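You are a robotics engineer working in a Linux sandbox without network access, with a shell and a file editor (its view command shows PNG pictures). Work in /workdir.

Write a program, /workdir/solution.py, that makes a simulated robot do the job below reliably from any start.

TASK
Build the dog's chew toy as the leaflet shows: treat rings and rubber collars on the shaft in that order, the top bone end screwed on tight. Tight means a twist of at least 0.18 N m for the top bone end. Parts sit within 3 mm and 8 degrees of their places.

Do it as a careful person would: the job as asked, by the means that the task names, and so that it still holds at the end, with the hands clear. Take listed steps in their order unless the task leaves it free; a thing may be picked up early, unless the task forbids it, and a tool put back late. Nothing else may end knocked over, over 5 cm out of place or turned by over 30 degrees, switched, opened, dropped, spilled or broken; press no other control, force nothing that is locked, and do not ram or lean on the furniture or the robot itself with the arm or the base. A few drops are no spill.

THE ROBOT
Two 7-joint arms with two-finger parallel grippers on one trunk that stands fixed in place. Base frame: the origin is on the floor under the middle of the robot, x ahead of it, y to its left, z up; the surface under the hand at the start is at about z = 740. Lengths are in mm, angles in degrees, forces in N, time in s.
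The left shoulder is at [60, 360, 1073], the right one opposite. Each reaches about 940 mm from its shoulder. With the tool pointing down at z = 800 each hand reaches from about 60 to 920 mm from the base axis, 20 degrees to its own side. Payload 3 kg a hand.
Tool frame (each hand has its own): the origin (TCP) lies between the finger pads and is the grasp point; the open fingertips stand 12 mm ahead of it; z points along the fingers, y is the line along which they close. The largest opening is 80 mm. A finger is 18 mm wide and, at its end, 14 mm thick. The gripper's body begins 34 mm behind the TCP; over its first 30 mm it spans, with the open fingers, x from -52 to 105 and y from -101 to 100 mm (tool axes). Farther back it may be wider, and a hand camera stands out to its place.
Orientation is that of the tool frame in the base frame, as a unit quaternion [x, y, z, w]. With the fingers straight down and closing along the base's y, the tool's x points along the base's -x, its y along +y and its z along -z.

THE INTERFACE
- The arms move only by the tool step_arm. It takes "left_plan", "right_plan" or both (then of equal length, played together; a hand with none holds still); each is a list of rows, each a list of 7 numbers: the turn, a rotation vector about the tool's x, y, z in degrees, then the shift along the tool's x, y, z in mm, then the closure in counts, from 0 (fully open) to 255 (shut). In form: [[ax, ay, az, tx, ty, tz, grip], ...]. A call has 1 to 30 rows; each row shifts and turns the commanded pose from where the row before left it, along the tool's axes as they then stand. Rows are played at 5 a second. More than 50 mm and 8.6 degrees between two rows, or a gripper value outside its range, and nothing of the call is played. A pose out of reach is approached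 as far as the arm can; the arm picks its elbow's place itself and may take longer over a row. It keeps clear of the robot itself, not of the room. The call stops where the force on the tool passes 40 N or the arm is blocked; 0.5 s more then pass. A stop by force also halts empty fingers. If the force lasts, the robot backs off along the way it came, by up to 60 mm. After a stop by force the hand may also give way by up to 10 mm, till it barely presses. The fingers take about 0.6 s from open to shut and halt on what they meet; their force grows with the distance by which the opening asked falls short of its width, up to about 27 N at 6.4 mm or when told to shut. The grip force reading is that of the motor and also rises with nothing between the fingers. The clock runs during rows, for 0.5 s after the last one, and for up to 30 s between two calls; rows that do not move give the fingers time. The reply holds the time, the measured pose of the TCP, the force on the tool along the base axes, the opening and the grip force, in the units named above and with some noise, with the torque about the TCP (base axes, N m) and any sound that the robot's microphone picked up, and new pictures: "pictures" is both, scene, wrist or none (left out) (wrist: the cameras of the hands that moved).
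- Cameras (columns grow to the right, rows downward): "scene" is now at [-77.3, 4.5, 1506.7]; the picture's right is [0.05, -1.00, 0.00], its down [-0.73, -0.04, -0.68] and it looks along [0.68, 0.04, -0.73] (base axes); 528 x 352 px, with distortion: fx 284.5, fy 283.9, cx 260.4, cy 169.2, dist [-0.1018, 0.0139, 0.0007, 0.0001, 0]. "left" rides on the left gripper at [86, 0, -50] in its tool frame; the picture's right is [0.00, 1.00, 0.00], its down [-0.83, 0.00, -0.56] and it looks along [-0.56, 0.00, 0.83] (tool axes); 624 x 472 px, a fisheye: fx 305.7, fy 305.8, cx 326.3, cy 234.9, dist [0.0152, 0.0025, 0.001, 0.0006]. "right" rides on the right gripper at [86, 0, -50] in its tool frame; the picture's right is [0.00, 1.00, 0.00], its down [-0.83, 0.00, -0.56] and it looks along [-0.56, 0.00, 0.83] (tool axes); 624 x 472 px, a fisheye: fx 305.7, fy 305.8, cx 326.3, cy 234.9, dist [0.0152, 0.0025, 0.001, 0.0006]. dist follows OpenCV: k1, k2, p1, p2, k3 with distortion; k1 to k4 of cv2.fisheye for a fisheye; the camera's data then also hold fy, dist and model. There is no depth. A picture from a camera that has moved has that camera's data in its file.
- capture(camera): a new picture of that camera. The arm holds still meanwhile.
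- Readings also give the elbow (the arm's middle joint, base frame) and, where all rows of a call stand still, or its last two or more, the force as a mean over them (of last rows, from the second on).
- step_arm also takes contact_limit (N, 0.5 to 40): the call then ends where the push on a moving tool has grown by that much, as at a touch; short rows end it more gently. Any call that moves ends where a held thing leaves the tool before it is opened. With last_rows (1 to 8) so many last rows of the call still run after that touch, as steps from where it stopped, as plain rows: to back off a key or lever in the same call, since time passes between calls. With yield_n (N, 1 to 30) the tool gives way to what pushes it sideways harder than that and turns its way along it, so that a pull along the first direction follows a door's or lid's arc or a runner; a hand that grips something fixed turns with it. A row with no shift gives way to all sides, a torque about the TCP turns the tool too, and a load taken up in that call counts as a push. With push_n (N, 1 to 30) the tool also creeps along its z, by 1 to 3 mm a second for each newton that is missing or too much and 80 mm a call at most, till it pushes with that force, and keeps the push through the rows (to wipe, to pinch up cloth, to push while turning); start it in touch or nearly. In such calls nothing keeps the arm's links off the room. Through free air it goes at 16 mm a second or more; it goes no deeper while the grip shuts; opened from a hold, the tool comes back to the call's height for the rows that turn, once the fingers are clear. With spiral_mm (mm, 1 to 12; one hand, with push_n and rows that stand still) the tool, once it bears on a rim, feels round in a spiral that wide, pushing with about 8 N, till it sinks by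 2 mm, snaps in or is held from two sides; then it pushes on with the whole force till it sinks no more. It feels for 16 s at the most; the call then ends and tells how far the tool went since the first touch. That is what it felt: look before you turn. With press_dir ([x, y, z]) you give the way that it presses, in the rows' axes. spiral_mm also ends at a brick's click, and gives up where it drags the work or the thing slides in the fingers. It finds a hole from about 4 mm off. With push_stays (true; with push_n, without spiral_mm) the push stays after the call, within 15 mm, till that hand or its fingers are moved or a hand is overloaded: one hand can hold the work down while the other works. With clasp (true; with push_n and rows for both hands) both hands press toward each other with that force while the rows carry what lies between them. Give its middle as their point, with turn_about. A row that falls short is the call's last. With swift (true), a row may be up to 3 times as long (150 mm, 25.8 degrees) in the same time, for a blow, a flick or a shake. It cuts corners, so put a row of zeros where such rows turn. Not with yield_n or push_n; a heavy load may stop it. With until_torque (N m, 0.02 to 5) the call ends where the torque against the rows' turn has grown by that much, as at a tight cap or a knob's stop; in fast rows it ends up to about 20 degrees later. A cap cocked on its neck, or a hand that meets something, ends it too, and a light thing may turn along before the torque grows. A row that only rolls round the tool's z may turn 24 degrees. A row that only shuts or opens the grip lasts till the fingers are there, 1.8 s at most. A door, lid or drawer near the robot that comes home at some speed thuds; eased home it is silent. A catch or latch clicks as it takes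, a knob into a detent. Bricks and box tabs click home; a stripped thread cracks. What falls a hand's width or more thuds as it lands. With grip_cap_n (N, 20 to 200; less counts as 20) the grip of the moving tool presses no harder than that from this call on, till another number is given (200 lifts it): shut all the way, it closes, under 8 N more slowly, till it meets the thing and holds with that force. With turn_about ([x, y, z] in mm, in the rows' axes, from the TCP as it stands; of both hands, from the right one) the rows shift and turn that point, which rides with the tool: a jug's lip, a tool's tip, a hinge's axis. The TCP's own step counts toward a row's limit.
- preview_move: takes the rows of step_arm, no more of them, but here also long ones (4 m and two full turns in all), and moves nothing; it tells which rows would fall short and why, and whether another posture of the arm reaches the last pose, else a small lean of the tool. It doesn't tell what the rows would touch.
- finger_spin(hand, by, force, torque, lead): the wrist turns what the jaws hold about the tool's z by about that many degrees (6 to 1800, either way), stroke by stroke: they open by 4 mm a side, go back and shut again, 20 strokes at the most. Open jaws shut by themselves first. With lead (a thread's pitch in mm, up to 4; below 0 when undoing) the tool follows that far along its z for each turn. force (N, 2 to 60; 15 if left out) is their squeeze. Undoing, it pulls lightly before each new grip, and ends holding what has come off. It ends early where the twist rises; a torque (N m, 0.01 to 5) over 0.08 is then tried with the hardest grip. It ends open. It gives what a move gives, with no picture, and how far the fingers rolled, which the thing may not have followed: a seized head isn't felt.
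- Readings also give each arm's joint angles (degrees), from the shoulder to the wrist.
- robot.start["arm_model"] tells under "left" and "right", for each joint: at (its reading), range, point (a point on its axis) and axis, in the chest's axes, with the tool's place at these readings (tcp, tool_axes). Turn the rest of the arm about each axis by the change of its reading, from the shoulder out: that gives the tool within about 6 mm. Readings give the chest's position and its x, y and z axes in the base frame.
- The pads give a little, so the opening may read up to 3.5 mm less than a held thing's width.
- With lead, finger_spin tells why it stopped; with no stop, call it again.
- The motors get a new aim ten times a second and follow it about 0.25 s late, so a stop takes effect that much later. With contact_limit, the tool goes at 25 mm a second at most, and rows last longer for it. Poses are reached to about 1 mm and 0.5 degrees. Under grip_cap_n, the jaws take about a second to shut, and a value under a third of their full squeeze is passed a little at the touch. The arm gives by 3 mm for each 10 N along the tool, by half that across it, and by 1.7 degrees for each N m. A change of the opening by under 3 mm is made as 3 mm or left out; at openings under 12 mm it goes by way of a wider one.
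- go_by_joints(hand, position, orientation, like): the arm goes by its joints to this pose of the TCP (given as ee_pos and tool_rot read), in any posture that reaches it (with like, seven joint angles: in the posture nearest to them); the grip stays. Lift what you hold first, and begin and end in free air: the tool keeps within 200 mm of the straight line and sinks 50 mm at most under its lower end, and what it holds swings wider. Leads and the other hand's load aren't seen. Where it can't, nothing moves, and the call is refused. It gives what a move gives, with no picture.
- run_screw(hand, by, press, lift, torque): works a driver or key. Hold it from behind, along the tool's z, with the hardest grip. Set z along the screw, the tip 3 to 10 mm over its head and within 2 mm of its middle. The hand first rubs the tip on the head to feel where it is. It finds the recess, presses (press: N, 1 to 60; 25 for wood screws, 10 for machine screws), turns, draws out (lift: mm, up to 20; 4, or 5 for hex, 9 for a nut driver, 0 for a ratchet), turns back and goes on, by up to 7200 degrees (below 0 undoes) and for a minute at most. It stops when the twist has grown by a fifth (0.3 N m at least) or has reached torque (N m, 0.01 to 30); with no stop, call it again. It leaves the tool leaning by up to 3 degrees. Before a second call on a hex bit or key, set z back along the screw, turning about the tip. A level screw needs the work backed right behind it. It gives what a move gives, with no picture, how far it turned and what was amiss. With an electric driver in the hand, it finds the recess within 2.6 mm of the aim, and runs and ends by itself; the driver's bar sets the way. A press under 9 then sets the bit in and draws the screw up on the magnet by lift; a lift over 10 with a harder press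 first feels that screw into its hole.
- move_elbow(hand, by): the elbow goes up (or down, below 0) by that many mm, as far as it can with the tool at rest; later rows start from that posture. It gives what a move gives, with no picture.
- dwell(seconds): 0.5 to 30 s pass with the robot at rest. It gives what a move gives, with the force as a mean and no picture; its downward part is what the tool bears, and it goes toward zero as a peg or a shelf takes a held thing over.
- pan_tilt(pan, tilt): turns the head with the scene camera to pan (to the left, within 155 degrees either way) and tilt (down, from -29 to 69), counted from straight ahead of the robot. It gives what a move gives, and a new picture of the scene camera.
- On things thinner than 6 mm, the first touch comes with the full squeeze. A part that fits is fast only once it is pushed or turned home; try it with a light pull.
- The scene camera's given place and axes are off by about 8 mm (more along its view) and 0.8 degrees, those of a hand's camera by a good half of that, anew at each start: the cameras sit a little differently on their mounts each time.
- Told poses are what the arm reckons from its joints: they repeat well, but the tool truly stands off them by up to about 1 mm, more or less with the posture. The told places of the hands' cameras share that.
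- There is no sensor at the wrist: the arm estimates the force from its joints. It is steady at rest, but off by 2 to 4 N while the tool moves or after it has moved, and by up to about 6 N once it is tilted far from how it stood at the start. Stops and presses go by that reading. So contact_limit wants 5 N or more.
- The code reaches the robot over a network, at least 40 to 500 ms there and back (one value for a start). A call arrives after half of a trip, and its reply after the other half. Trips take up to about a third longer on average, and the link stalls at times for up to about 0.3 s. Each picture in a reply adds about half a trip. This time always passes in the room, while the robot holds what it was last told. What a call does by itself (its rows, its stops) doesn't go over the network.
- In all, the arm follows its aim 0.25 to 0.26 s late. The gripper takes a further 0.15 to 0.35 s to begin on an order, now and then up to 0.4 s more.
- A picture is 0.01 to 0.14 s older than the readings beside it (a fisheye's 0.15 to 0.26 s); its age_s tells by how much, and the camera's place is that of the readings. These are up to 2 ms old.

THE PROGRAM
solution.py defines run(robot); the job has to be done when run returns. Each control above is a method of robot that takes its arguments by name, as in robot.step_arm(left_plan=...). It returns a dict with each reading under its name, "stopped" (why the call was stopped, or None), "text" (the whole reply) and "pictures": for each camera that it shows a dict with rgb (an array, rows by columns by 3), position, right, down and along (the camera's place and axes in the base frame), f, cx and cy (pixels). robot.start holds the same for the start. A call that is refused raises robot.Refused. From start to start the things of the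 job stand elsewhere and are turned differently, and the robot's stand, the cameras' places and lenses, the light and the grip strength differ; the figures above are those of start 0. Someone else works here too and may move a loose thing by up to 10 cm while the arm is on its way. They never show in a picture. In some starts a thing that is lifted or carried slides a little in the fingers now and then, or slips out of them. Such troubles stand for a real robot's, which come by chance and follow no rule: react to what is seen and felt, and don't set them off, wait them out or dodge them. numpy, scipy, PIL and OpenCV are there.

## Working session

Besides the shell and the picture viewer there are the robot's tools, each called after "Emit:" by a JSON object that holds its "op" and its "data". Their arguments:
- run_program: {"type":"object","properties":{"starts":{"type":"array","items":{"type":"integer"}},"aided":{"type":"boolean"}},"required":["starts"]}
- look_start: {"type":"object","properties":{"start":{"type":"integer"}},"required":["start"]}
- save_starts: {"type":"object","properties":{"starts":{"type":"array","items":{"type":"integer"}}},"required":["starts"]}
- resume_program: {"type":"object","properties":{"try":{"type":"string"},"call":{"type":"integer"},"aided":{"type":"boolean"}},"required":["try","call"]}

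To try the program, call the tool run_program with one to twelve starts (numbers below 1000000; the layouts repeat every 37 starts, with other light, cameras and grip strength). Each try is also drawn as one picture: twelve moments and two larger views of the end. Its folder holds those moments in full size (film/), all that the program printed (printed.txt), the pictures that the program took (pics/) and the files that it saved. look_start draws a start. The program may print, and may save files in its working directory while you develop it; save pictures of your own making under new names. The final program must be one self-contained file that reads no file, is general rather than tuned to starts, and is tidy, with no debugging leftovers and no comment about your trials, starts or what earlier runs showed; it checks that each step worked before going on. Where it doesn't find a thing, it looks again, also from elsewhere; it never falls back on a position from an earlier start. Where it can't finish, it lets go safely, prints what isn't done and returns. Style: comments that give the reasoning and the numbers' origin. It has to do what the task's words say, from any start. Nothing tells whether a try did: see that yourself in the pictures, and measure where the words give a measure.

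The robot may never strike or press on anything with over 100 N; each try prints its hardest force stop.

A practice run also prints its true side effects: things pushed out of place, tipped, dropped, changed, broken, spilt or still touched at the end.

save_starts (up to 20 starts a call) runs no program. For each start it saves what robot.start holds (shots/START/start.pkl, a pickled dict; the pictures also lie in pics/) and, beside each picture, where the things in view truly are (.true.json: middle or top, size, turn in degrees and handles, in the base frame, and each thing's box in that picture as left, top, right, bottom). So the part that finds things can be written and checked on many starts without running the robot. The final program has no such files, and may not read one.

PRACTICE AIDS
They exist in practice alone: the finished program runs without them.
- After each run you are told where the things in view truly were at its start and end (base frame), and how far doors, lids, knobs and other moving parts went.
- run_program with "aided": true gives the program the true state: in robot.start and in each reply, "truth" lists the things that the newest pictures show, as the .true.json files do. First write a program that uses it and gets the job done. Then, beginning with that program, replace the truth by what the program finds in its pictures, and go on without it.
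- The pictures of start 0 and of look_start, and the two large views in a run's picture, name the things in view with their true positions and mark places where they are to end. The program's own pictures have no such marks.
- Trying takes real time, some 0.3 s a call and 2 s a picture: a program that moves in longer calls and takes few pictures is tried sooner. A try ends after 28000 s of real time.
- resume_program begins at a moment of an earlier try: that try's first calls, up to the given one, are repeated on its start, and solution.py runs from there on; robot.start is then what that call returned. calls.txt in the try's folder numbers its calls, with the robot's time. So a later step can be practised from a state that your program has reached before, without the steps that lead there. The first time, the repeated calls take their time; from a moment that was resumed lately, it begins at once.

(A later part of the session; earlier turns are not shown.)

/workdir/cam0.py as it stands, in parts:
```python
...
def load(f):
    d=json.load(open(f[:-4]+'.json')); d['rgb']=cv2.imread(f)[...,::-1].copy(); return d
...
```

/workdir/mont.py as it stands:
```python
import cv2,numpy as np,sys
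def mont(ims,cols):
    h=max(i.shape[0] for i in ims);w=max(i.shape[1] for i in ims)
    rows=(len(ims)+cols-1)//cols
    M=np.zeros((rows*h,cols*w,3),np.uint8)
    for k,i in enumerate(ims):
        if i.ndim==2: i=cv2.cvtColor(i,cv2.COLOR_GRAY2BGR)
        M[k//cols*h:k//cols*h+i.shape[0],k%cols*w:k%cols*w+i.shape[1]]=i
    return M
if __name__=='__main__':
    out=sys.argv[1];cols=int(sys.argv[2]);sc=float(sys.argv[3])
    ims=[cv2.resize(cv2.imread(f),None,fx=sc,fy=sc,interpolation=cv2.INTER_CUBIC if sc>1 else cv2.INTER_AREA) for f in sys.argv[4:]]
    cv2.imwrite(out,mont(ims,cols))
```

```bash
cd /workdir; head -8 runs/014_start0/printed.txt | cut -c1-200; grep -E "^turn|^    " runs/014_start0/printed.txt | tail -n +4| sed 's/right //; s/gap.* 2[0-9]\.[0-9]//' | cut -c1-160
```

```text
 232.7 right [635.0, 45.6, 912.2] [149.0, -0.2, 0.4] F [-1.4, 0.0, -0.6] M [-0.06, -0.04, 0.06] gap 33.6 26.6 
     [([635.0, 45.0, 819.0], -91.0, 0), ([634.0, 46.0, 908.0], -31.0, 0)]
 234.0 right [636.3, 44.2, 911.8] [149.4, 0.1, 0.1] F [-0.8, 0.7, -0.3] M [-0.05, 0.03, 0.08] gap 33.6 27.4 
     [([635.0, 45.0, 819.0], -91.0, 0), ([635.0, 45.0, 908.0], -30.0, 1)]
 237.3 right [636.3, 43.7, 900.4] [148.9, 0.1, -0.0] F [-0.8, -0.3, 0.1] M [0.05, 0.0, 0.12] gap 33.6 27.0 stopped in row 12 (right hand): the force on the tool changed by as much as was asked; the
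     [([635.0, 45.0, 819.0], -91.0, 0), ([635.0, 45.0, 897.0], -31.0, 0)]
turn 238.8 right [636.0, 43.3, 900.2] [118.9, -0.0, 0.2] F [-1.2, -3.9, 8.1] M [-0.27, 0.4, 0.09] gap 33.6 27.5 
     [([636.0, 45.0, 819.0], -91.0, 0), ([636.0, 45.0, 897.0], -61.0, 0)]
turn 238.8 [636.0, 43.3, 900.2] [118.9, -0.0, 0.2] F [-1.2, -3.9, 8.1] M [-0.27, 0.4, 0.09]  
     [([636.0, 45.0, 819.0], -91.0, 0), ([636.0, 45.0, 897.0], -61.0, 0)]
turn 240.4 [635.9, 44.1, 900.2] [88.9, -0.2, 0.0] F [-2.5, -1.7, 4.2] M [-0.05, 0.23, 0.08]  
     [([637.0, 46.0, 819.0], -90.0, 1), ([637.0, 46.0, 897.0], -91.0, 1)]
turn 241.9 [636.1, 44.0, 899.9] [58.8, -0.2, 0.1] F [-2.2, -2.6, 2.7] M [-0.09, -0.04, 0.16]  
     [([637.0, 46.0, 819.0], -90.0, 1), ([638.0, 46.0, 896.0], -121.0, 1)]
turn 243.4 [635.5, 44.6, 899.6] [28.9, -0.3, 0.2] F [-1.8, -0.5, 4.4] M [-0.15, -0.04, 0.04]  
     [([637.0, 45.0, 819.0], -91.0, 1), ([639.0, 46.0, 896.0], -151.0, 1)]
turn 245.0 [635.8, 45.5, 899.4] [-1.0, -0.5, -0.1] F [-1.3, 0.9, 4.6] M [-0.08, -0.18, 0.11]  
     [([638.0, 46.0, 819.0], -93.0, 1), ([639.0, 45.0, 896.0], 179.0, 1)]
turn 246.6 [636.0, 45.6, 899.4] [-31.2, -0.5, 0.3] F [-0.8, 1.1, 6.8] M [-0.21, -0.09, 0.05]  
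     [([639.0, 45.0, 819.0], -95.0, 1), ([639.0, 44.0, 896.0], 149.0, 1)]
     [([639.0, 46.0, 819.0], -95.0, 0), ([639.0, 46.0, 896.0], 149.0, 0)]
turn 261.2 [639.0, 46.2, 901.0] [58.7, -0.1, -0.2] F [-3.6, 0.0, 4.8] M [-0.22, 0.02, 0.11]  
turn 263.7 [639.5, 46.6, 900.4] [-31.2, -0.4, -0.0] F [-1.2, 0.6, 6.5] M [-0.29, 0.11, 0.11]  
     [([641.0, 46.0, 819.0], -98.0, 0), ([641.0, 46.0, 894.0], -31.0, 0)]
turn 278.1 [640.6, 46.8, 898.3] [58.9, 0.2, 0.1] F [-2.1, -2.1, 4.4] M [0.3, 0.08, 0.14]  
turn 280.6 [640.3, 46.8, 897.6] [-31.1, -0.3, -0.2] F [-1.4, -1.0, 6.3] M [-0.03, -0.01, -0.05]  
     [([641.0, 46.0, 819.0], -99.0, 0), ([641.0, 46.0, 893.0], 149.0, 0)]
turn 295.0 [641.8, 45.7, 897.2] [58.6, -0.2, 0.3] F [-3.4, -1.2, 6.1] M [-0.08, 0.06, 0.1]  
turn 297.6 [642.0, 47.1, 896.6] [-31.4, -0.6, -0.1] F [-0.7, 1.3, 6.4] M [-0.23, 0.04, -0.02]  
     [([644.0, 47.0, 819.0], -103.0, 0), ([644.0, 47.0, 892.0], -31.0, 0)]
turn 311.9 [643.7, 47.3, 896.8] [58.8, 0.0, 0.0] F [-3.7, -0.1, 6.9] M [-0.45, 0.2, 0.04]  
turn 314.4 [644.5, 47.3, 895.9] [-31.3, -0.4, -0.0] F [0.1, -0.8, 5.7] M [-0.26, 0.14, -0.03]  
     [([646.0, 48.0, 819.0], -107.0, 0), ([646.0, 48.0, 891.0], 149.0, 0)]
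turn 328.3 [645.4, 47.8, 894.9] [58.6, 0.1, 0.5] F [-1.9, 0.5, 3.8] M [-0.3, -0.13, -0.02]  
turn 330.8 [646.0, 48.5, 894.2] [-31.3, 0.2, -0.1] F [-1.1, 2.6, 6.2] M [-0.26, 0.0, 0.13]  
     [([646.0, 49.0, 819.0], -110.0, 0), ([646.0, 49.0, 889.0], -31.0, 0)]
turn 345.1 [646.1, 49.0, 893.4] [58.8, 0.0, 0.0] F [-1.4, -1.6, 5.8] M [-0.26, 0.07, -0.04]  
turn 347.6 [646.0, 50.1, 892.6] [-31.2, -0.3, -0.2] F [-0.2, 2.3, 4.8] M [-0.2, 0.09, 0.05]  
     [([647.0, 50.0, 819.0], -113.0, 0), ([647.0, 50.0, 888.0], 148.0, 0)]
turn 361.6 [646.2, 50.7, 892.8] [57.5, -0.3, -0.0] F [-2.7, -0.1, 5.8] M [-0.06, 0.16, 0.04]  
turn 364.2 [647.3, 51.2, 892.0] [-32.3, -0.3, 0.2] F [-0.9, 0.1, 5.5] M [-0.47, 0.15, -0.02]  
     [([648.0, 52.0, 819.0], -121.0, 0), ([648.0, 52.0, 887.0], -32.0, 0)]
turn 378.2 [648.6, 52.7, 891.5] [57.7, -0.3, 0.1] F [-0.3, -0.8, 5.6] M [-0.11, -0.25, 0.16]  
turn 380.7 [648.4, 52.7, 891.0] [-32.0, 0.1, 0.3] F [-1.4, -1.4, 6.4] M [-0.04, -0.14, 0.12]  
     [([650.0, 52.0, 819.0], 98.0, 0), ([650.0, 52.0, 887.0], 150.0, 0)]
turn 394.8 [650.6, 52.4, 892.7] [59.7, -0.4, 0.0] F [-0.7, 0.5, 6.4] M [-0.14, -0.16, 0.08]  
turn 397.2 [650.5, 50.7, 892.7] [-30.6, -0.4, -0.0] F [-1.1, -2.3, 6.1] M [-0.06, -0.16, -0.04]  
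     [([652.0, 50.0, 819.0], -80.0, 0), ([652.0, 50.0, 887.0], -29.0, 0)]
```

```bash
cd /workdir; cat > tab2.py <<'E'
import json,pickle,numpy as np
from scipy.spatial.transform import Rotation as Rot
def need(p,s):
    h=np.hypot(p[0]-60,p[1]-s*360); v=1073-p[2]
    for a in range(0,60):
        r=np.radians(a)
        if np.hypot(h*np.sin(r)+v*np.cos(r)-207,h*np.cos(r)-v*np.sin(r)-88)<712: return a
    return 99
for s in range(37):
    T={}
    for c in ('scene','left','right'):
        for t in json.load(open(f'shots/{s}/pics/000_{c}.true.json'))['things']: T[(t['name'],tuple(t['centre']))]=t
    T=list(T.values()); o=[]
    for t in T:
        if 'board' in t['name'] or 'leaflet' in t['name']: continue
        p=[*t['centre'][:2],900 if 'shaft' in t['name'] else 766]
        l,r=need(p,1),need(p,-1)
        if min(l,r)>0 or ('shaft' in t['name'] and max(l,r)>0): o.append((t['name'][:5],t['centre'][:2],l,r)+((t['yaw'],) if 'bone' in t['name'] else ()))
    d=pickle.load(open(f'shots/{s}/start.pkl','rb'))
    if s<4:
        for h in ('left','right'):
            R=Rot.from_quat(d[h+'_tool_rot']).as_matrix(); c=d['pictures'][h]
            print('   mount',(R.T@(c['position']-d[h+'_ee_pos'])).round(1),(R.T@c['along']).round(3),(R.T@c['right']).round(3),c['f'],c['cx'],c['cy'],c['dist'],c['rgb'].shape)
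    print(s,o)
E
python3 tab2.py; python3 mont.py v/a.png 4 0.75 shots/{2,3,4,5,6,7,13,15,18,21,27,32}/pics/000_right.png
```

```text
   mount [ 85.6   0.8 -50.6] [-0.56  -0.001  0.828] [-0.001  1.     0.   ] 305.7 326.3 234.9 [0.0152 0.0025 0.001  0.0006] (472, 624, 3)
   mount [ 85.6   0.4 -50.9] [-0.561 -0.001  0.828] [-0.001  1.     0.   ] 305.7 326.3 234.9 [0.0152 0.0025 0.001  0.0006] (472, 624, 3)
0 [('top b', [808.0, -65.0], 25, 4, -112.0)]
   mount [ 85.   -0.3 -50.7] [-0.562 -0.001  0.827] [-0.001  1.     0.001] 305.7 326.3 234.9 [0.0152 0.0025 0.001  0.0006] (472, 624, 3)
   mount [ 85.3  -0.1 -51. ] [-0.562 -0.002  0.827] [-0.001  1.     0.001] 305.7 326.3 234.9 [0.0152 0.0025 0.001  0.0006] (472, 624, 3)
1 [('bone ', [726.0, -245.0], 35, 0, 80.0), ('rawhi', [827.0, -142.0], 99, 2), ('sweet', [871.0, -48.0], 99, 29), ('red r', [825.0, 121.0], 3, 99), ('top b', [788.0, 10.0], 5, 8, 84.0)]
   mount [ 85.3  -0.3 -50.4] [-0.562 -0.     0.827] [0.001 1.    0.001] 305.7 326.3 234.9 [0.0152 0.0025 0.001  0.0006] (472, 624, 3)
   mount [ 85.5  -0.4 -50.8] [-0.562 -0.001  0.827] [-0.001  1.     0.001] 305.7 326.3 234.9 [0.0152 0.0025 0.001  0.0006] (472, 624, 3)
2 [('sweet', [809.0, 73.0], 3, 27)]
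   mount [ 85.9  -0.5 -50.5] [-0.564  0.001  0.826] [ 0.001  1.    -0.   ] 305.7 326.3 234.9 [0.0152 0.0025 0.001  0.0006] (472, 624, 3)
   mount [ 85.7  -0.4 -50.9] [-0.563  0.001  0.826] [ 0.001  1.    -0.   ] 305.7 326.3 234.9 [0.0152 0.0025 0.001  0.0006] (472, 624, 3)
3 [('red r', [828.0, 28.0], 15, 25)]
4 []
5 []
6 [('bone ', [700.0, 252.0], 0, 28, 98.0), ('red r', [829.0, -90.0], 99, 7)]
7 [('sweet', [799.0, 9.0], 8, 11), ('red r', [832.0, -84.0], 99, 9)]
8 [('rawhi', [857.0, -118.0], 99, 13), ('red r', [847.0, -27.0], 35, 22)]
9 [('rawhi', [863.0, -211.0], 99, 8), ('rawhi', [850.0, -14.0], 33, 26)]
10 [('bone ', [657.0, -260.0], 19, 0, -49.0), ('top b', [814.0, -1.0], 14, 14, -69.0)]
11 [('top b', [809.0, 47.0], 6, 21, -30.0)]
12 [('top b', [816.0, -43.0], 23, 9, 108.0)]
13 [('bone ', [828.0, -402.0], 99, 0, -103.0), ('rawhi', [871.0, -194.0], 99, 12), ('top b', [828.0, -31.0], 25, 14, 32.0)]
14 [('rawhi', [819.0, -66.0], 30, 7)]
15 [('top b', [813.0, 60.0], 6, 26, -158.0)]
16 [('bone ', [659.0, -236.0], 14, 0, 17.0)]
17 [('sweet', [849.0, 33.0], 22, 39)]
18 [('rawhi', [823.0, -1.0], 18, 17)]
19 [('rawhi', [843.0, -192.0], 99, 3), ('top b', [835.0, 148.0], 4, 99, -131.0)]
20 [('rawhi', [855.0, -104.0], 99, 14), ('top b', [851.0, 0.0], 30, 30, 155.0)]
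21 [('sweet', [813.0, 31.0], 10, 19), ('red r', [811.0, -53.0], 23, 6)]
22 [('bone ', [657.0, 207.0], 0, 7, 94.0), ('rawhi', [782.0, 32.0], 1, 9)]
23 [('rawhi', [803.0, -40.0], 18, 5), ('top b', [832.0, -142.0], 99, 3, 74.0)]
24 [('red r', [804.0, 78.0], 1, 26)]
25 [('rawhi', [878.0, -57.0], 99, 32), ('red r', [852.0, -230.0], 99, 3), ('top b', [843.0, 129.0], 8, 99, -91.0)]
26 [('red r', [857.0, 18.0], 28, 40), ('top b', [824.0, 100.0], 5, 99, -12.0)]
27 [('top b', [807.0, 55.0], 5, 22, 6.0)]
28 [('rawhi', [812.0, -96.0], 37, 2), ('red r', [818.0, -6.0], 17, 15)]
29 [('rawhi', [860.0, -121.0], 99, 14), ('rawhi', [836.0, 126.0], 6, 99), ('red r', [850.0, -241.0], 99, 2)]
30 [('rawhi', [809.0, 3.0], 12, 13)]
31 [('red r', [808.0, 60.0], 4, 24)]
32 [('rawhi', [848.0, -108.0], 99, 11), ('sweet', [854.0, 159.0], 9, 99), ('rawhi', [860.0, 24.0], 29, 99)]
33 [('rawhi', [858.0, -10.0], 37, 31), ('top b', [833.0, -169.0], 99, 1, 89.0)]
34 [('red r', [879.0, -95.0], 99, 25), ('top b', [799.0, -63.0], 21, 2, 103.0)]
35 [('rawhi', [823.0, 3.0], 17, 18)]
36 [('red r', [820.0, 67.0], 7, 31), ('top b', [812.0, -50.0], 23, 7, 149.0)]
```

View /workdir/v/a.png

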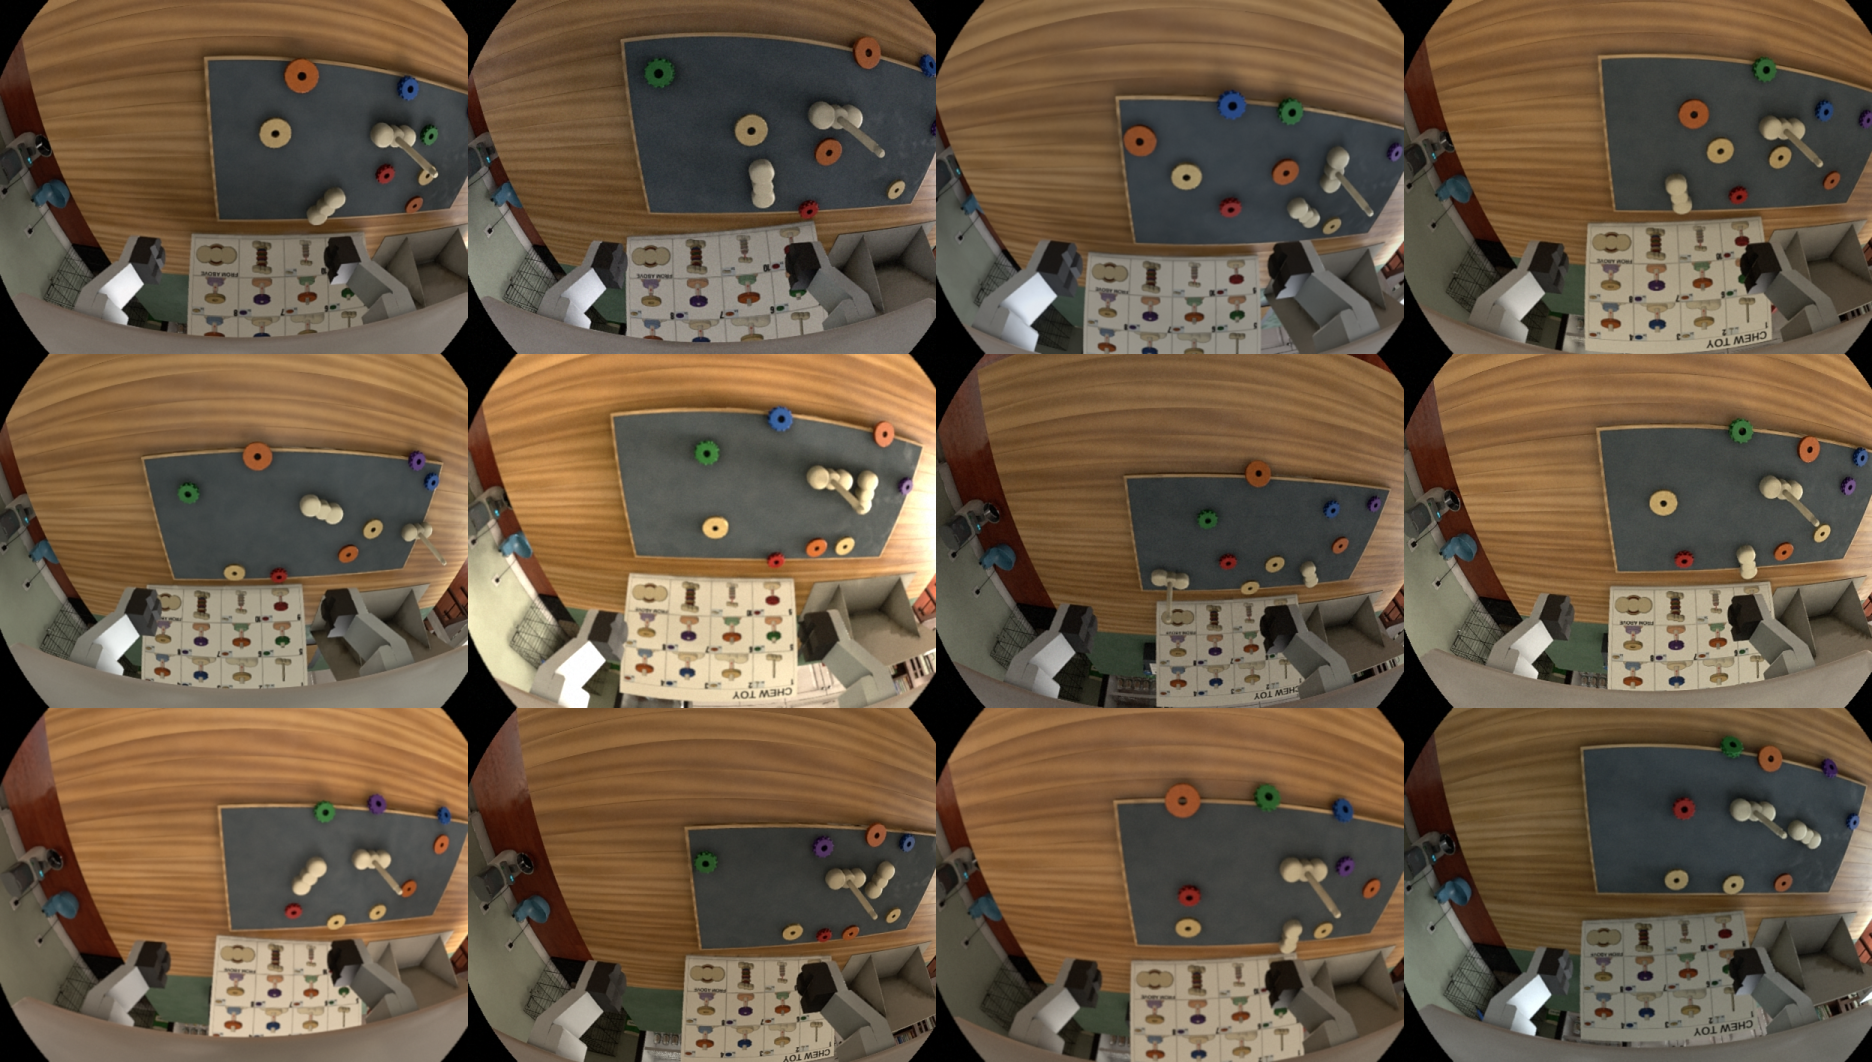

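```bash
cd /workdir && ls && cat lib0.py && cat cam0.py && cat mont.py && cat hold.py
```

```text
cam0.py
e1.py
e2.py
e3.py
e4.py
hold.py
lib0.py
mont.py
pics
runs
shots
show.sh
solution.py
start0
tab.py
tab2.py
v
import numpy as np, time
from scipy.spatial.transform import Rotation as Rot
D=np.diag([-1.,1,-1])
def RR(yaw=0,pitch=0,roll=0): return Rot.from_euler('ZYX',[yaw,-pitch,roll],degrees=True).as_matrix()@D
def cnt(mm): return float(np.clip((80-mm)/80*255,0,255))
class B:
    def __init__(s,robot): s.robot=robot; s.r=robot.start; s.g={'left':0,'right':0}
    def pose(s,h): return np.array(s.r[h+'_ee_pos']),Rot.from_quat(s.r[h+'_tool_rot']).as_matrix()
    def rep(s,h,tag=''):
        r=s.r
        extra=[l[:90] for l in r['text'].split('\n') if not l.startswith(('left_','right_','chest','head pan','clock','left joints','right joints'))]
        e=Rot.from_matrix(s.pose(h)[1]@D).as_euler('ZYX',degrees=True).round(1).tolist()
        print(tag,r['clock'],h,r[h+'_ee_pos'],e,'F',r[h+'_contact_force'],'M',r[h+'_moment'],'gap',r[h+'_finger_gap'],r[h+'_grip_force'],' | '.join(extra))
    def go(s,h,p,R=None,g=None,v=40,w=8,tag='',**kw):
        p0,R0=s.pose(h); p=np.array(p,float)
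        if R is None: R=R0
        if g is not None: s.g[h]=cnt(g)
        rv=Rot.from_matrix(R0.T@R).as_rotvec()
        n=int(max(np.linalg.norm(p-p0)/v,np.degrees(np.linalg.norm(rv))/w))+1
        rows=[];Rc=R0
        for i in range(n):
            rows.append(list(np.degrees(rv/n))+list(Rc.T@(p-p0)/n)+[s.g[h]]);Rc=Rc@Rot.from_rotvec(rv/n).as_matrix()
        rows.append([0]*6+[s.g[h]])
        while rows:
            s.r=s.robot.step_arm(**{h+'_plan':rows[:30]},**kw); rows=rows[30:]
            if s.r['stopped']: break
        s.rep(h,tag); return s.r
    def grip(s,h,g,**kw):
        s.g[h]=cnt(g); s.r=s.robot.step_arm(**{h+'_plan':[[0]*6+[s.g[h]]]*3},**kw); s.rep(h,'grip')
    def cap(s,h): return s.robot.capture(camera=h)
    def goc(s,h,p,R=None,tol=1.5,**kw):
        if R is None: R=s.pose(h)[1]
        for i in range(3):
            s.go(h,p,R,**kw)
            if np.linalg.norm(s.pose(h)[0]-p)<tol or s.r['stopped']: break
import numpy as np, cv2, json
def load(f):
    d=json.load(open(f[:-4]+'.json')); d['rgb']=cv2.imread(f)[...,::-1].copy(); return d
def proj(d,P):
    R=np.array([d['right'],d['down'],d['along']]); q=(P-np.array(d['position']))@R.T
    r=np.hypot(q[...,0],q[...,1])+1e-9; t=np.arctan2(r,q[...,2]); k=d['dist']
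    td=t*(1+k[0]*t**2+k[1]*t**4+k[2]*t**6+k[3]*t**8)
    return np.stack([d['cx']+d['f']*td*q[...,0]/r,d['cy']+d['fy']*td*q[...,1]/r],-1)
def ortho(d,o,u,v,ur,vr,s,grid=20):
    U,V=np.meshgrid(np.arange(ur[0],ur[1],1/s),np.arange(vr[1],vr[0],-1/s))
    px=proj(d,np.array(o)+U[...,None]*np.array(u)+V[...,None]*np.array(v)).astype(np.float32)
    im=cv2.remap(d['rgb'][...,::-1].copy(),px[...,0],px[...,1],cv2.INTER_CUBIC)
    if grid:
        ov=im.copy()
        for a in range(int(np.ceil(ur[0]/grid))*grid,ur[1],grid):
            x=int((a-ur[0])*s); cv2.line(ov,(x,0),(x,im.shape[0]),(0,0,255),1); cv2.putText(im,str(a),(x+1,12),0,.35,(255,0,0),1); cv2.putText(ov,str(a),(x+1,12),0,.35,(255,0,0),1)
        for a in range(int(np.ceil(vr[0]/grid))*grid,vr[1],grid):
            y=int((vr[1]-a)*s); cv2.line(ov,(0,y),(im.shape[1],y),(0,0,255),1); cv2.putText(im,str(a),(1,y-1),0,.35,(255,0,0),1); cv2.putText(ov,str(a),(1,y-1),0,.35,(255,0,0),1)
        im=cv2.addWeighted(im,.7,ov,.3,0)
    return im
import cv2,numpy as np,sys
def mont(ims,cols):
    h=max(i.shape[0] for i in ims);w=max(i.shape[1] for i in ims)
    rows=(len(ims)+cols-1)//cols
    M=np.zeros((rows*h,cols*w,3),np.uint8)
    for k,i in enumerate(ims):
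        if i.ndim==2: i=cv2.cvtColor(i,cv2.COLOR_GRAY2BGR)
        M[k//cols*h:k//cols*h+i.shape[0],k%cols*w:k%cols*w+i.shape[1]]=i
    return M
if __name__=='__main__':
    out=sys.argv[1];cols=int(sys.argv[2]);sc=float(sys.argv[3])
    ims=[cv2.resize(cv2.imread(f),None,fx=sc,fy=sc,interpolation=cv2.INTER_CUBIC if sc>1 else cv2.INTER_AREA) for f in sys.argv[4:]]
    cv2.imwrite(out,mont(ims,cols))
import numpy as np
from scipy.spatial.transform import Rotation as Rot
from scipy.optimize import differential_evolution
D=np.diag([-1.,1,-1])
def box(x,y,z,s=4):
    g=[np.linspace(a,b,max(2,int((b-a)/s)+1)) for a,b in (x,y,z)]
    P=np.stack(np.meshgrid(*g,indexing='ij'),-1); m=np.zeros(P.shape[:3],bool)
    m[[0,-1]]=1;m[:,[0,-1]]=1;m[:,:,[0,-1]]=1
    return P[m]
cam=box((-12,12),(-13,13),(-13,13),6)@Rot.from_euler('y',-34,degrees=True).as_matrix().T+[92,0,-64]
t=np.linspace(0,1,10)[:,None]; stalk=np.array([28,0,-95])*(1-t)+np.array([82,0,-70])*t
a=np.linspace(0,6.28,24); fl=np.concatenate([np.c_[45*np.cos(a),45*np.sin(a),np.full(24,z)] for z in(-108,-130,-160,-200)])
body=np.concatenate([box((-18,18),(-101,101),(-50,-34),7),box((-26,26),(-101,101),(-95,-45),8),box((-52,-28),(-17,17),(-80,-45),6),cam,stalk+[0,4,4],stalk+[0,-4,4],fl])
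def fingers(g):
    tip=np.concatenate([box((-9,9),(g/2+3,g/2+14),(-8,12),3),box((-9,9),(g/2+10,g/2+26),(-34,-8),5)])
    return np.concatenate([tip,tip*[1,-1,1]])
def cyl(P,c,r,z0,z1,rr=0):
    d=np.hypot(P[:,0]-c[0],P[:,1]-c[1])-r+rr; h=np.abs(P[:,2]-(z0+z1)/2)-(z1-z0)/2+rr
    return np.hypot(np.maximum(d,0),np.maximum(h,0))+np.minimum(np.maximum(d,h),0)-rr
def toy(P,top):
    d=[cyl(P,(0,0),25,26,107),cyl(P,(0,0),21,107,122),cyl(P,(0,0),17,0,26,4),cyl(P,(26,0),20,0,26,7)]
    for tt in top:
        u=26*np.array([np.cos(np.radians(tt)),np.sin(np.radians(tt))])
        d+=[cyl(P,u,20,122,148,7),cyl(P,-u,20,122,148,7)]
    return np.min(d,0)
def pose(v):
    # jaw axis: yaw v0, elevation v1; spin about it v2; lobe centre in tool x,z = v3,v4
    R=Rot.from_euler('ZXY',v[:3],degrees=True).as_matrix()@D
    return np.array([-26,0,13])-R@np.array([v[3],0,v[4]]),R
def clear(v,full=False,top=(-15,-45)):
    p,R=pose(v); B=body@R.T+p; F=np.concatenate([fingers(42),fingers(52)])@R.T+p
    c=[toy(B,top).min(),B[:,2].min(),toy(F,top).min()+3,F[:,2].min()+3]
    return c if full else min(c)
if __name__=='__main__':
  for lim in (0,10,20,30,40):
    for side in (0,180):
        r=differential_evolution(lambda v:-clear(v),[(side-60,side+60),(-lim-.1,lim+.1),(-80,80),(-5,5),(-3,8)],seed=1,maxiter=40,popsize=12,polish=False)
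        p,R=pose(r.x); print(lim,side,r.x.round(1),np.round(clear(r.x,True),1),p.round(1),R[:,2].round(2))
```

```bash
cd /workdir && ls runs runs/012_start0 && cat shots/0/pics/000_right.true.json | head -80 && cat shots/0/pics/000_right.json
```

```text
runs:
002_start1
004_start0
005_start0
006_start0
007_start0
008_start0
009_start0
010_start0
011_start0
012_start0
013_start0
014_start0

runs/012_start0:
calls.txt
film
film.png
pics
printed.txt
solution.py
{"time_s": 0.0, "things": [{"name": "bone shaft", "centre": [635.0, 45.0, 819.0], "size": [92.0, 40.0, 134.0], "yaw": -91.0, "tilt": 0, "foot_top_z": [752.0, 886.0], "box": [505, 191, 589, 275]}, {"name": "rawhide ring", "centre": [734.0, -166.0, 756.0], "size": [50.0, 50.0, 9.0], "yaw": -116.0, "tilt": 0, "foot_top_z": [752.0, 761.0], "box": [361, 250, 399, 281]}, {"name": "blue rubber collar", "centre": [546.0, 86.0, 759.0], "size": [42.0, 42.0, 15.0], "yaw": -93.0, "tilt": 0, "foot_top_z": [752.0, 767.0], "box": [557, 133, 588, 170]}, {"name": "sweet potato ring", "centre": [729.0, 211.0, 756.0], "size": [50.0, 50.0, 9.0], "yaw": 5.0, "tilt": 0, "foot_top_z": [752.0, 761.0], "box": [570, 244, 593, 270]}, {"name": "green rubber collar", "centre": [558.0, -237.0, 759.0], "size": [42.0, 42.0, 15.0], "yaw": -133.0, "tilt": 0, "foot_top_z": [752.0, 767.0], "box": [310, 120, 350, 160]}, {"name": "sweet potato ring", "centre": [548.0, -33.0, 756.0], "size": [50.0, 50.0, 9.0], "yaw": 124.0, "tilt": 0, "foot_top_z": [752.0, 761.0], "box": [480, 117, 523, 165]}, {"name": "purple rubber collar", "centre": [586.0, 190.0, 759.0], "size": [42.0, 42.0, 15.0], "yaw": 94.0, "tilt": 0, "foot_top_z": [752.0, 767.0], "box": [595, 168, 620, 199]}, {"name": "rawhide ring", "centre": [642.0, -149.0, 756.0], "size": [50.0, 50.0, 9.0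], "yaw": 96.0, "tilt": 0, "foot_top_z": [752.0, 761.0], "box": [381, 188, 423, 227]}, {"name": "red rubber collar", "centre": [721.0, -64.0, 759.0], "size": [42.0, 42.0, 15.0], "yaw": 99.0, "tilt": 0, "foot_top_z": [752.0, 767.0], "box": [437, 245, 466, 273]}, {"name": "top bone end", "centre": [808.0, -65.0, 765.0], "size": [92.0, 40.0, 26.0], "yaw": -112.0, "tilt": 0, "foot_top_z": [752.0, 778.0], "box": [411, 286, 464, 322]}, {"name": "chew toy parts board", "centre": [685.0, 44.0, 746.0], "size": [640.0, 320.0, 12.0], "yaw": -91.0, "tilt": 0, "foot_top_z": [740.0, 752.0], "box": [296, 102, 669, 317]}]}{"position": [460.2, -240.9, 1076.2], "right": [-0.0046, 1.0, -0.0024], "down": [0.8289, 0.0052, 0.5593], "along": [0.5593, 0.0006, -0.8289], "f": 305.7, "cx": 326.3, "cy": 234.9, "fy": 305.8, "dist": [0.0152, 0.0025, 0.001, 0.0006], "model": "fisheye", "age_s": 0.239}
```

```bash
cd /workdir && ls runs/004_start0/pics runs/005_start0/pics runs/007_start0/pics runs/012_start0/pics && cat e3.py && cat runs/012_start0/solution.py | tail -60 && python3 mont.py v/a.png 2 1 shots/0/pics/000_left.png shots/0/pics/000_right.png shots/0/pics/000_scene.png shots/13/pics/000_scene.png
```

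```text
runs/004_start0/pics:
000_left.json
000_left.png
000_right.json
000_right.png
000_scene.json
000_scene.png
002_right.json
002_right.png
004_right.json
004_right.png
007_right.json
007_right.png
009_right.json
009_right.png
011_right.json
011_right.png
014_right.json
014_right.png
016_right.json
016_right.png
020_right.json
020_right.png
022_right.json
022_right.png
024_right.json
024_right.png
027_right.json
027_right.png

runs/005_start0/pics:
000_left.json
000_left.png
000_right.json
000_right.png
000_scene.json
000_scene.png
002_left.json
002_left.png
009_right.json
009_right.png
011_right.json
011_right.png
015_right.json
015_right.png
016_left.json
016_left.png
018_right.json
018_right.png
019_left.json
019_left.png
022_left.json
022_left.png
024_right.json
024_right.png
030_right.json
030_right.png
033_right.json
033_right.png
036_right.json
036_right.png
037_left.json
037_left.png
040_right.json
040_right.png
041_left.json
041_left.png
043_left.json
043_left.png
045_right.json
045_right.png

runs/007_start0/pics:
152_right.json
152_right.png
155_right.json
155_right.png
159_right.json
159_right.png
160_left.json
160_left.png
163_left.json
163_left.png
166_left.json
166_left.png
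168_left.json
168_left.png
170_left.json
170_left.png
172_left.json
172_left.png
174_left.json
174_left.png
176_left.json
176_left.png
179_left.json
179_left.png
181_left.json
181_left.png

runs/012_start0/pics:
249_left.json
249_left.png
254_left.json
254_left.png
256_left.json
256_left.png
260_left.json
260_left.png
264_left.json
264_left.png
268_left.json
268_left.png
272_left.json
272_left.png
277_left.json
277_left.png
281_left.json
281_left.png
285_left.json
285_left.png
289_left.json
289_left.png
294_left.json
294_left.png
298_left.json
298_left.png
302_left.json
302_left.png
306_left.json
306_left.png
311_left.json
311_left.png
315_left.json
315_left.png
def run(robot):
    b=B(robot); b.g={'left':cnt(65),'right':255}
    h='right'
    def tr(c):
        r=b.cap(c); T={t['name']:t for t in r['truth'] if 'bone' in t['name']}; print('    ',[(t['centre'],t['yaw'],t['tilt']) for t in T.values()]); return T
    b.goc(h,np.array([635,45,912.]),RR(149),w=8); T=tr('left')
    d=np.array(T['bone shaft']['centre'])-T['top bone end']['centre']; d[2]=0
    p=b.pose(h)[0]+d
    b.goc(h,p,RR(149)); tr('left')
    b.go(h,p-[0,0,20],RR(149),v=1.5,contact_limit=5); tr('left')
    for i in range(10):
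        for k in range(2 if i else 6):
            b.r=robot.step_arm(right_plan=[[0,0,10,0,0,0,255]]*(9 if i else 3),push_n=6); b.rep(h,'turn')
            if not i: tr('left')
        p,R=b.pose(h)
        b.grip(h,60)
        b.goc(h,p+[0,0,35]); T=tr('left')['top bone end']
        yaw=(T['yaw']-75)%180+75
        y0=(Rot.from_matrix(b.pose(h)[1]@D).as_euler('ZYX',degrees=True)[0]+110)%360-110
        b.r=robot.step_arm(right_plan=[[0,0,-(yaw-y0)/12,0,0,0,b.g[h]]]*12)
        b.go(h,[*T['centre'][:2],T['centre'][2]+5],RR(yaw),v=10,contact_limit=5)
        b.grip(h,0)
import numpy as np, time
from scipy.spatial.transform import Rotation as Rot
D=np.diag([-1.,1,-1])
def RR(yaw=0,pitch=0,roll=0): return Rot.from_euler('ZYX',[yaw,-pitch,roll],degrees=True).as_matrix()@D
def cnt(mm): return float(np.clip((80-mm)/80*255,0,255))
class B:
    def __init__(s,robot): s.robot=robot; s.r=robot.start; s.g={'left':0,'right':0}
    def pose(s,h): return np.array(s.r[h+'_ee_pos']),Rot.from_quat(s.r[h+'_tool_rot']).as_matrix()
    def rep(s,h,tag=''):
        r=s.r
        extra=[l[:90] for l in r['text'].split('\n') if not l.startswith(('left_','right_','chest','head pan','clock','left joints','right joints'))]
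        e=Rot.from_matrix(s.pose(h)[1]@D).as_euler('ZYX',degrees=True).round(1).tolist()
        print(tag,r['clock'],h,r[h+'_ee_pos'],e,'F',r[h+'_contact_force'],'M',r[h+'_moment'],'gap',r[h+'_finger_gap'],r[h+'_grip_force'],' | '.join(extra))
    def go(s,h,p,R=None,g=None,v=40,w=8,tag='',**kw):
        p0,R0=s.pose(h); p=np.array(p,float)
        if R is None: R=R0
        if g is not None: s.g[h]=cnt(g)
        rv=Rot.from_matrix(R0.T@R).as_rotvec()
        n=int(max(np.linalg.norm(p-p0)/v,np.degrees(np.linalg.norm(rv))/w))+1
        rows=[];Rc=R0
        for i in range(n):
            rows.append(list(np.degrees(rv/n))+list(Rc.T@(p-p0)/n)+[s.g[h]]);Rc=Rc@Rot.from_rotvec(rv/n).as_matrix()
        rows.append([0]*6+[s.g[h]])
        while rows:
            s.r=s.robot.step_arm(**{h+'_plan':rows[:30]},**kw); rows=rows[30:]
            if s.r['stopped']: break
        s.rep(h,tag); return s.r
    def grip(s,h,g,**kw):
        s.g[h]=cnt(g); s.r=s.robot.step_arm(**{h+'_plan':[[0]*6+[s.g[h]]]*3},**kw); s.rep(h,'grip')
    def cap(s,h): return s.robot.capture(camera=h)
    def goc(s,h,p,R=None,tol=1.5,**kw):
        if R is None: R=s.pose(h)[1]
        for i in range(3):
            s.go(h,p,R,**kw)
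            if np.linalg.norm(s.pose(h)[0]-p)<tol or s.r['stopped']: break
def run(robot):
    b=B(robot); b.g={'left':cnt(65),'right':255}
    h='right'
    def tr(c):
        r=b.cap(c); T={t['name']:t for t in r['truth'] if 'bone' in t['name']}; print('    ',[(t['centre'],t['yaw'],t['tilt']) for t in T.values()]); return T
    p,R=b.pose(h)
    b.grip(h,60)
    b.goc(h,p+[0,0,35]); TT=tr('left'); T=TT['top bone end']
    yaw=(T['yaw']-20)%180+20
    y0=Rot.from_matrix(b.pose(h)[1]@D).as_euler('ZYX',degrees=True)[0]
    b.r=robot.step_arm(right_plan=[[0,0,-(yaw-y0)/12,0,0,0,b.g[h]]]*12)
    b.goc(h,np.array([*T['centre'][:2],T['centre'][2]+4]),RR(yaw),v=10)
    b.grip(h,0)
    p,R=b.pose(h); b.goc(h,p+[0,0,60],v=10); TT=tr('left'); S=TT['bone shaft']
    a=(S['yaw']+180)%180-180
    u=np.array([np.cos(np.radians(a)),np.sin(np.radians(a)),0]); c=np.array(S['centre'])-[0,0,54]
    R=RR(a,60)
    b.goc('left',c-30*u-60*R[:,2],R,g=60); b.cap('left')
    b.goc('left',c-28*u-2*R[:,2],R,v=5,contact_limit=6); b.grip('left',0); tr('left')
    for k in range(40):
        b.r=robot.step_arm(right_plan=[[0,0,1.5,0,0,0,255]]*2+[[0]*6+[255]]*3); b.rep(h,'turn'); print('     L',b.r['left_moment'],b.r['left_finger_gap'])
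        if k%3==2: tr('left')
```

View /workdir/v/a.png

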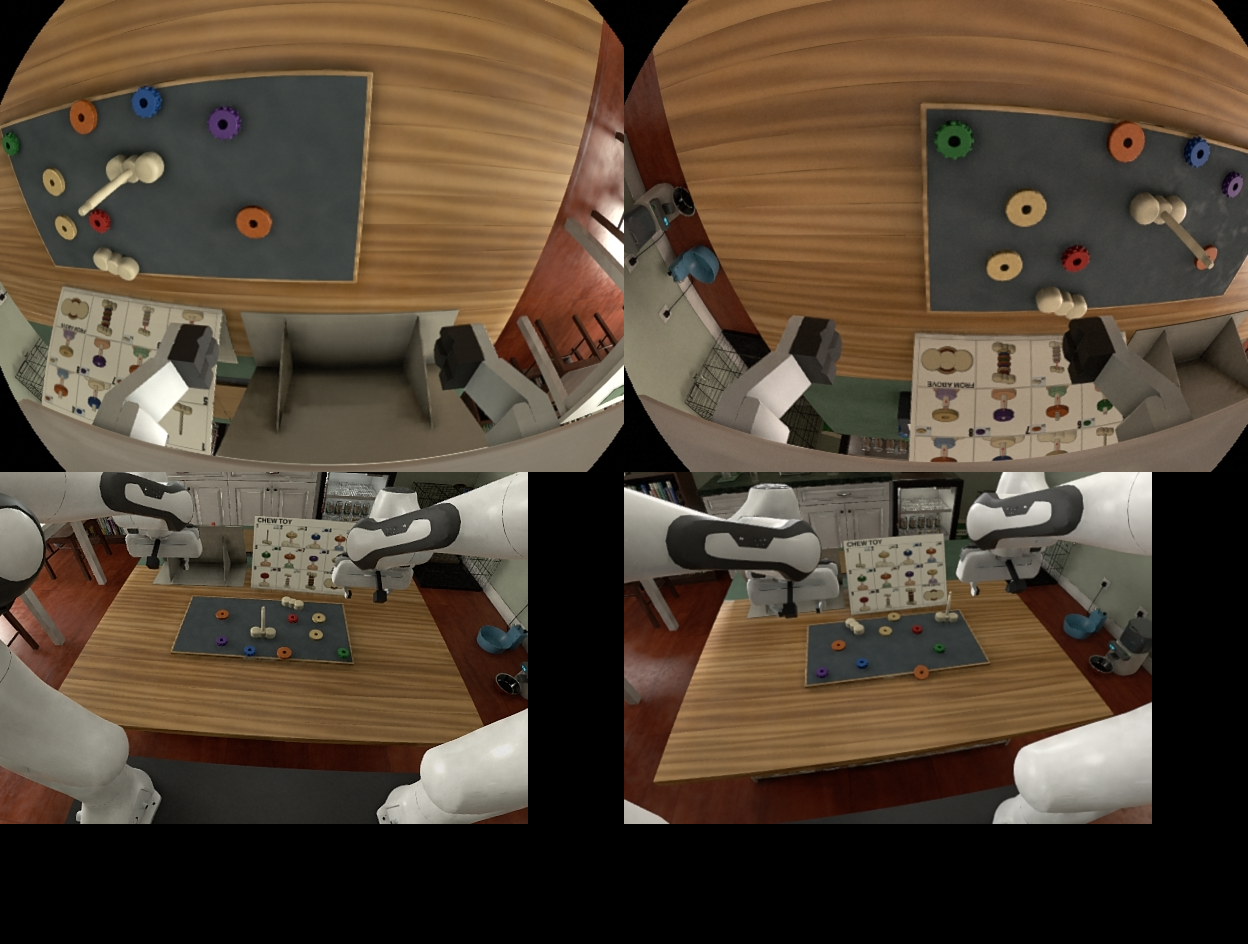

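```bash
cd /workdir && python3 mont.py v/a.png 3 1 runs/004_start0/pics/00{2,4,7,9}_right.png runs/004_start0/pics/0{11,14,16,20,22}_right.png && python3 mont.py v/b.png 3 1 runs/005_start0/pics/0{09,11,15,18,24,30,33,36,40}_right.png
```

```text
(no output)
```

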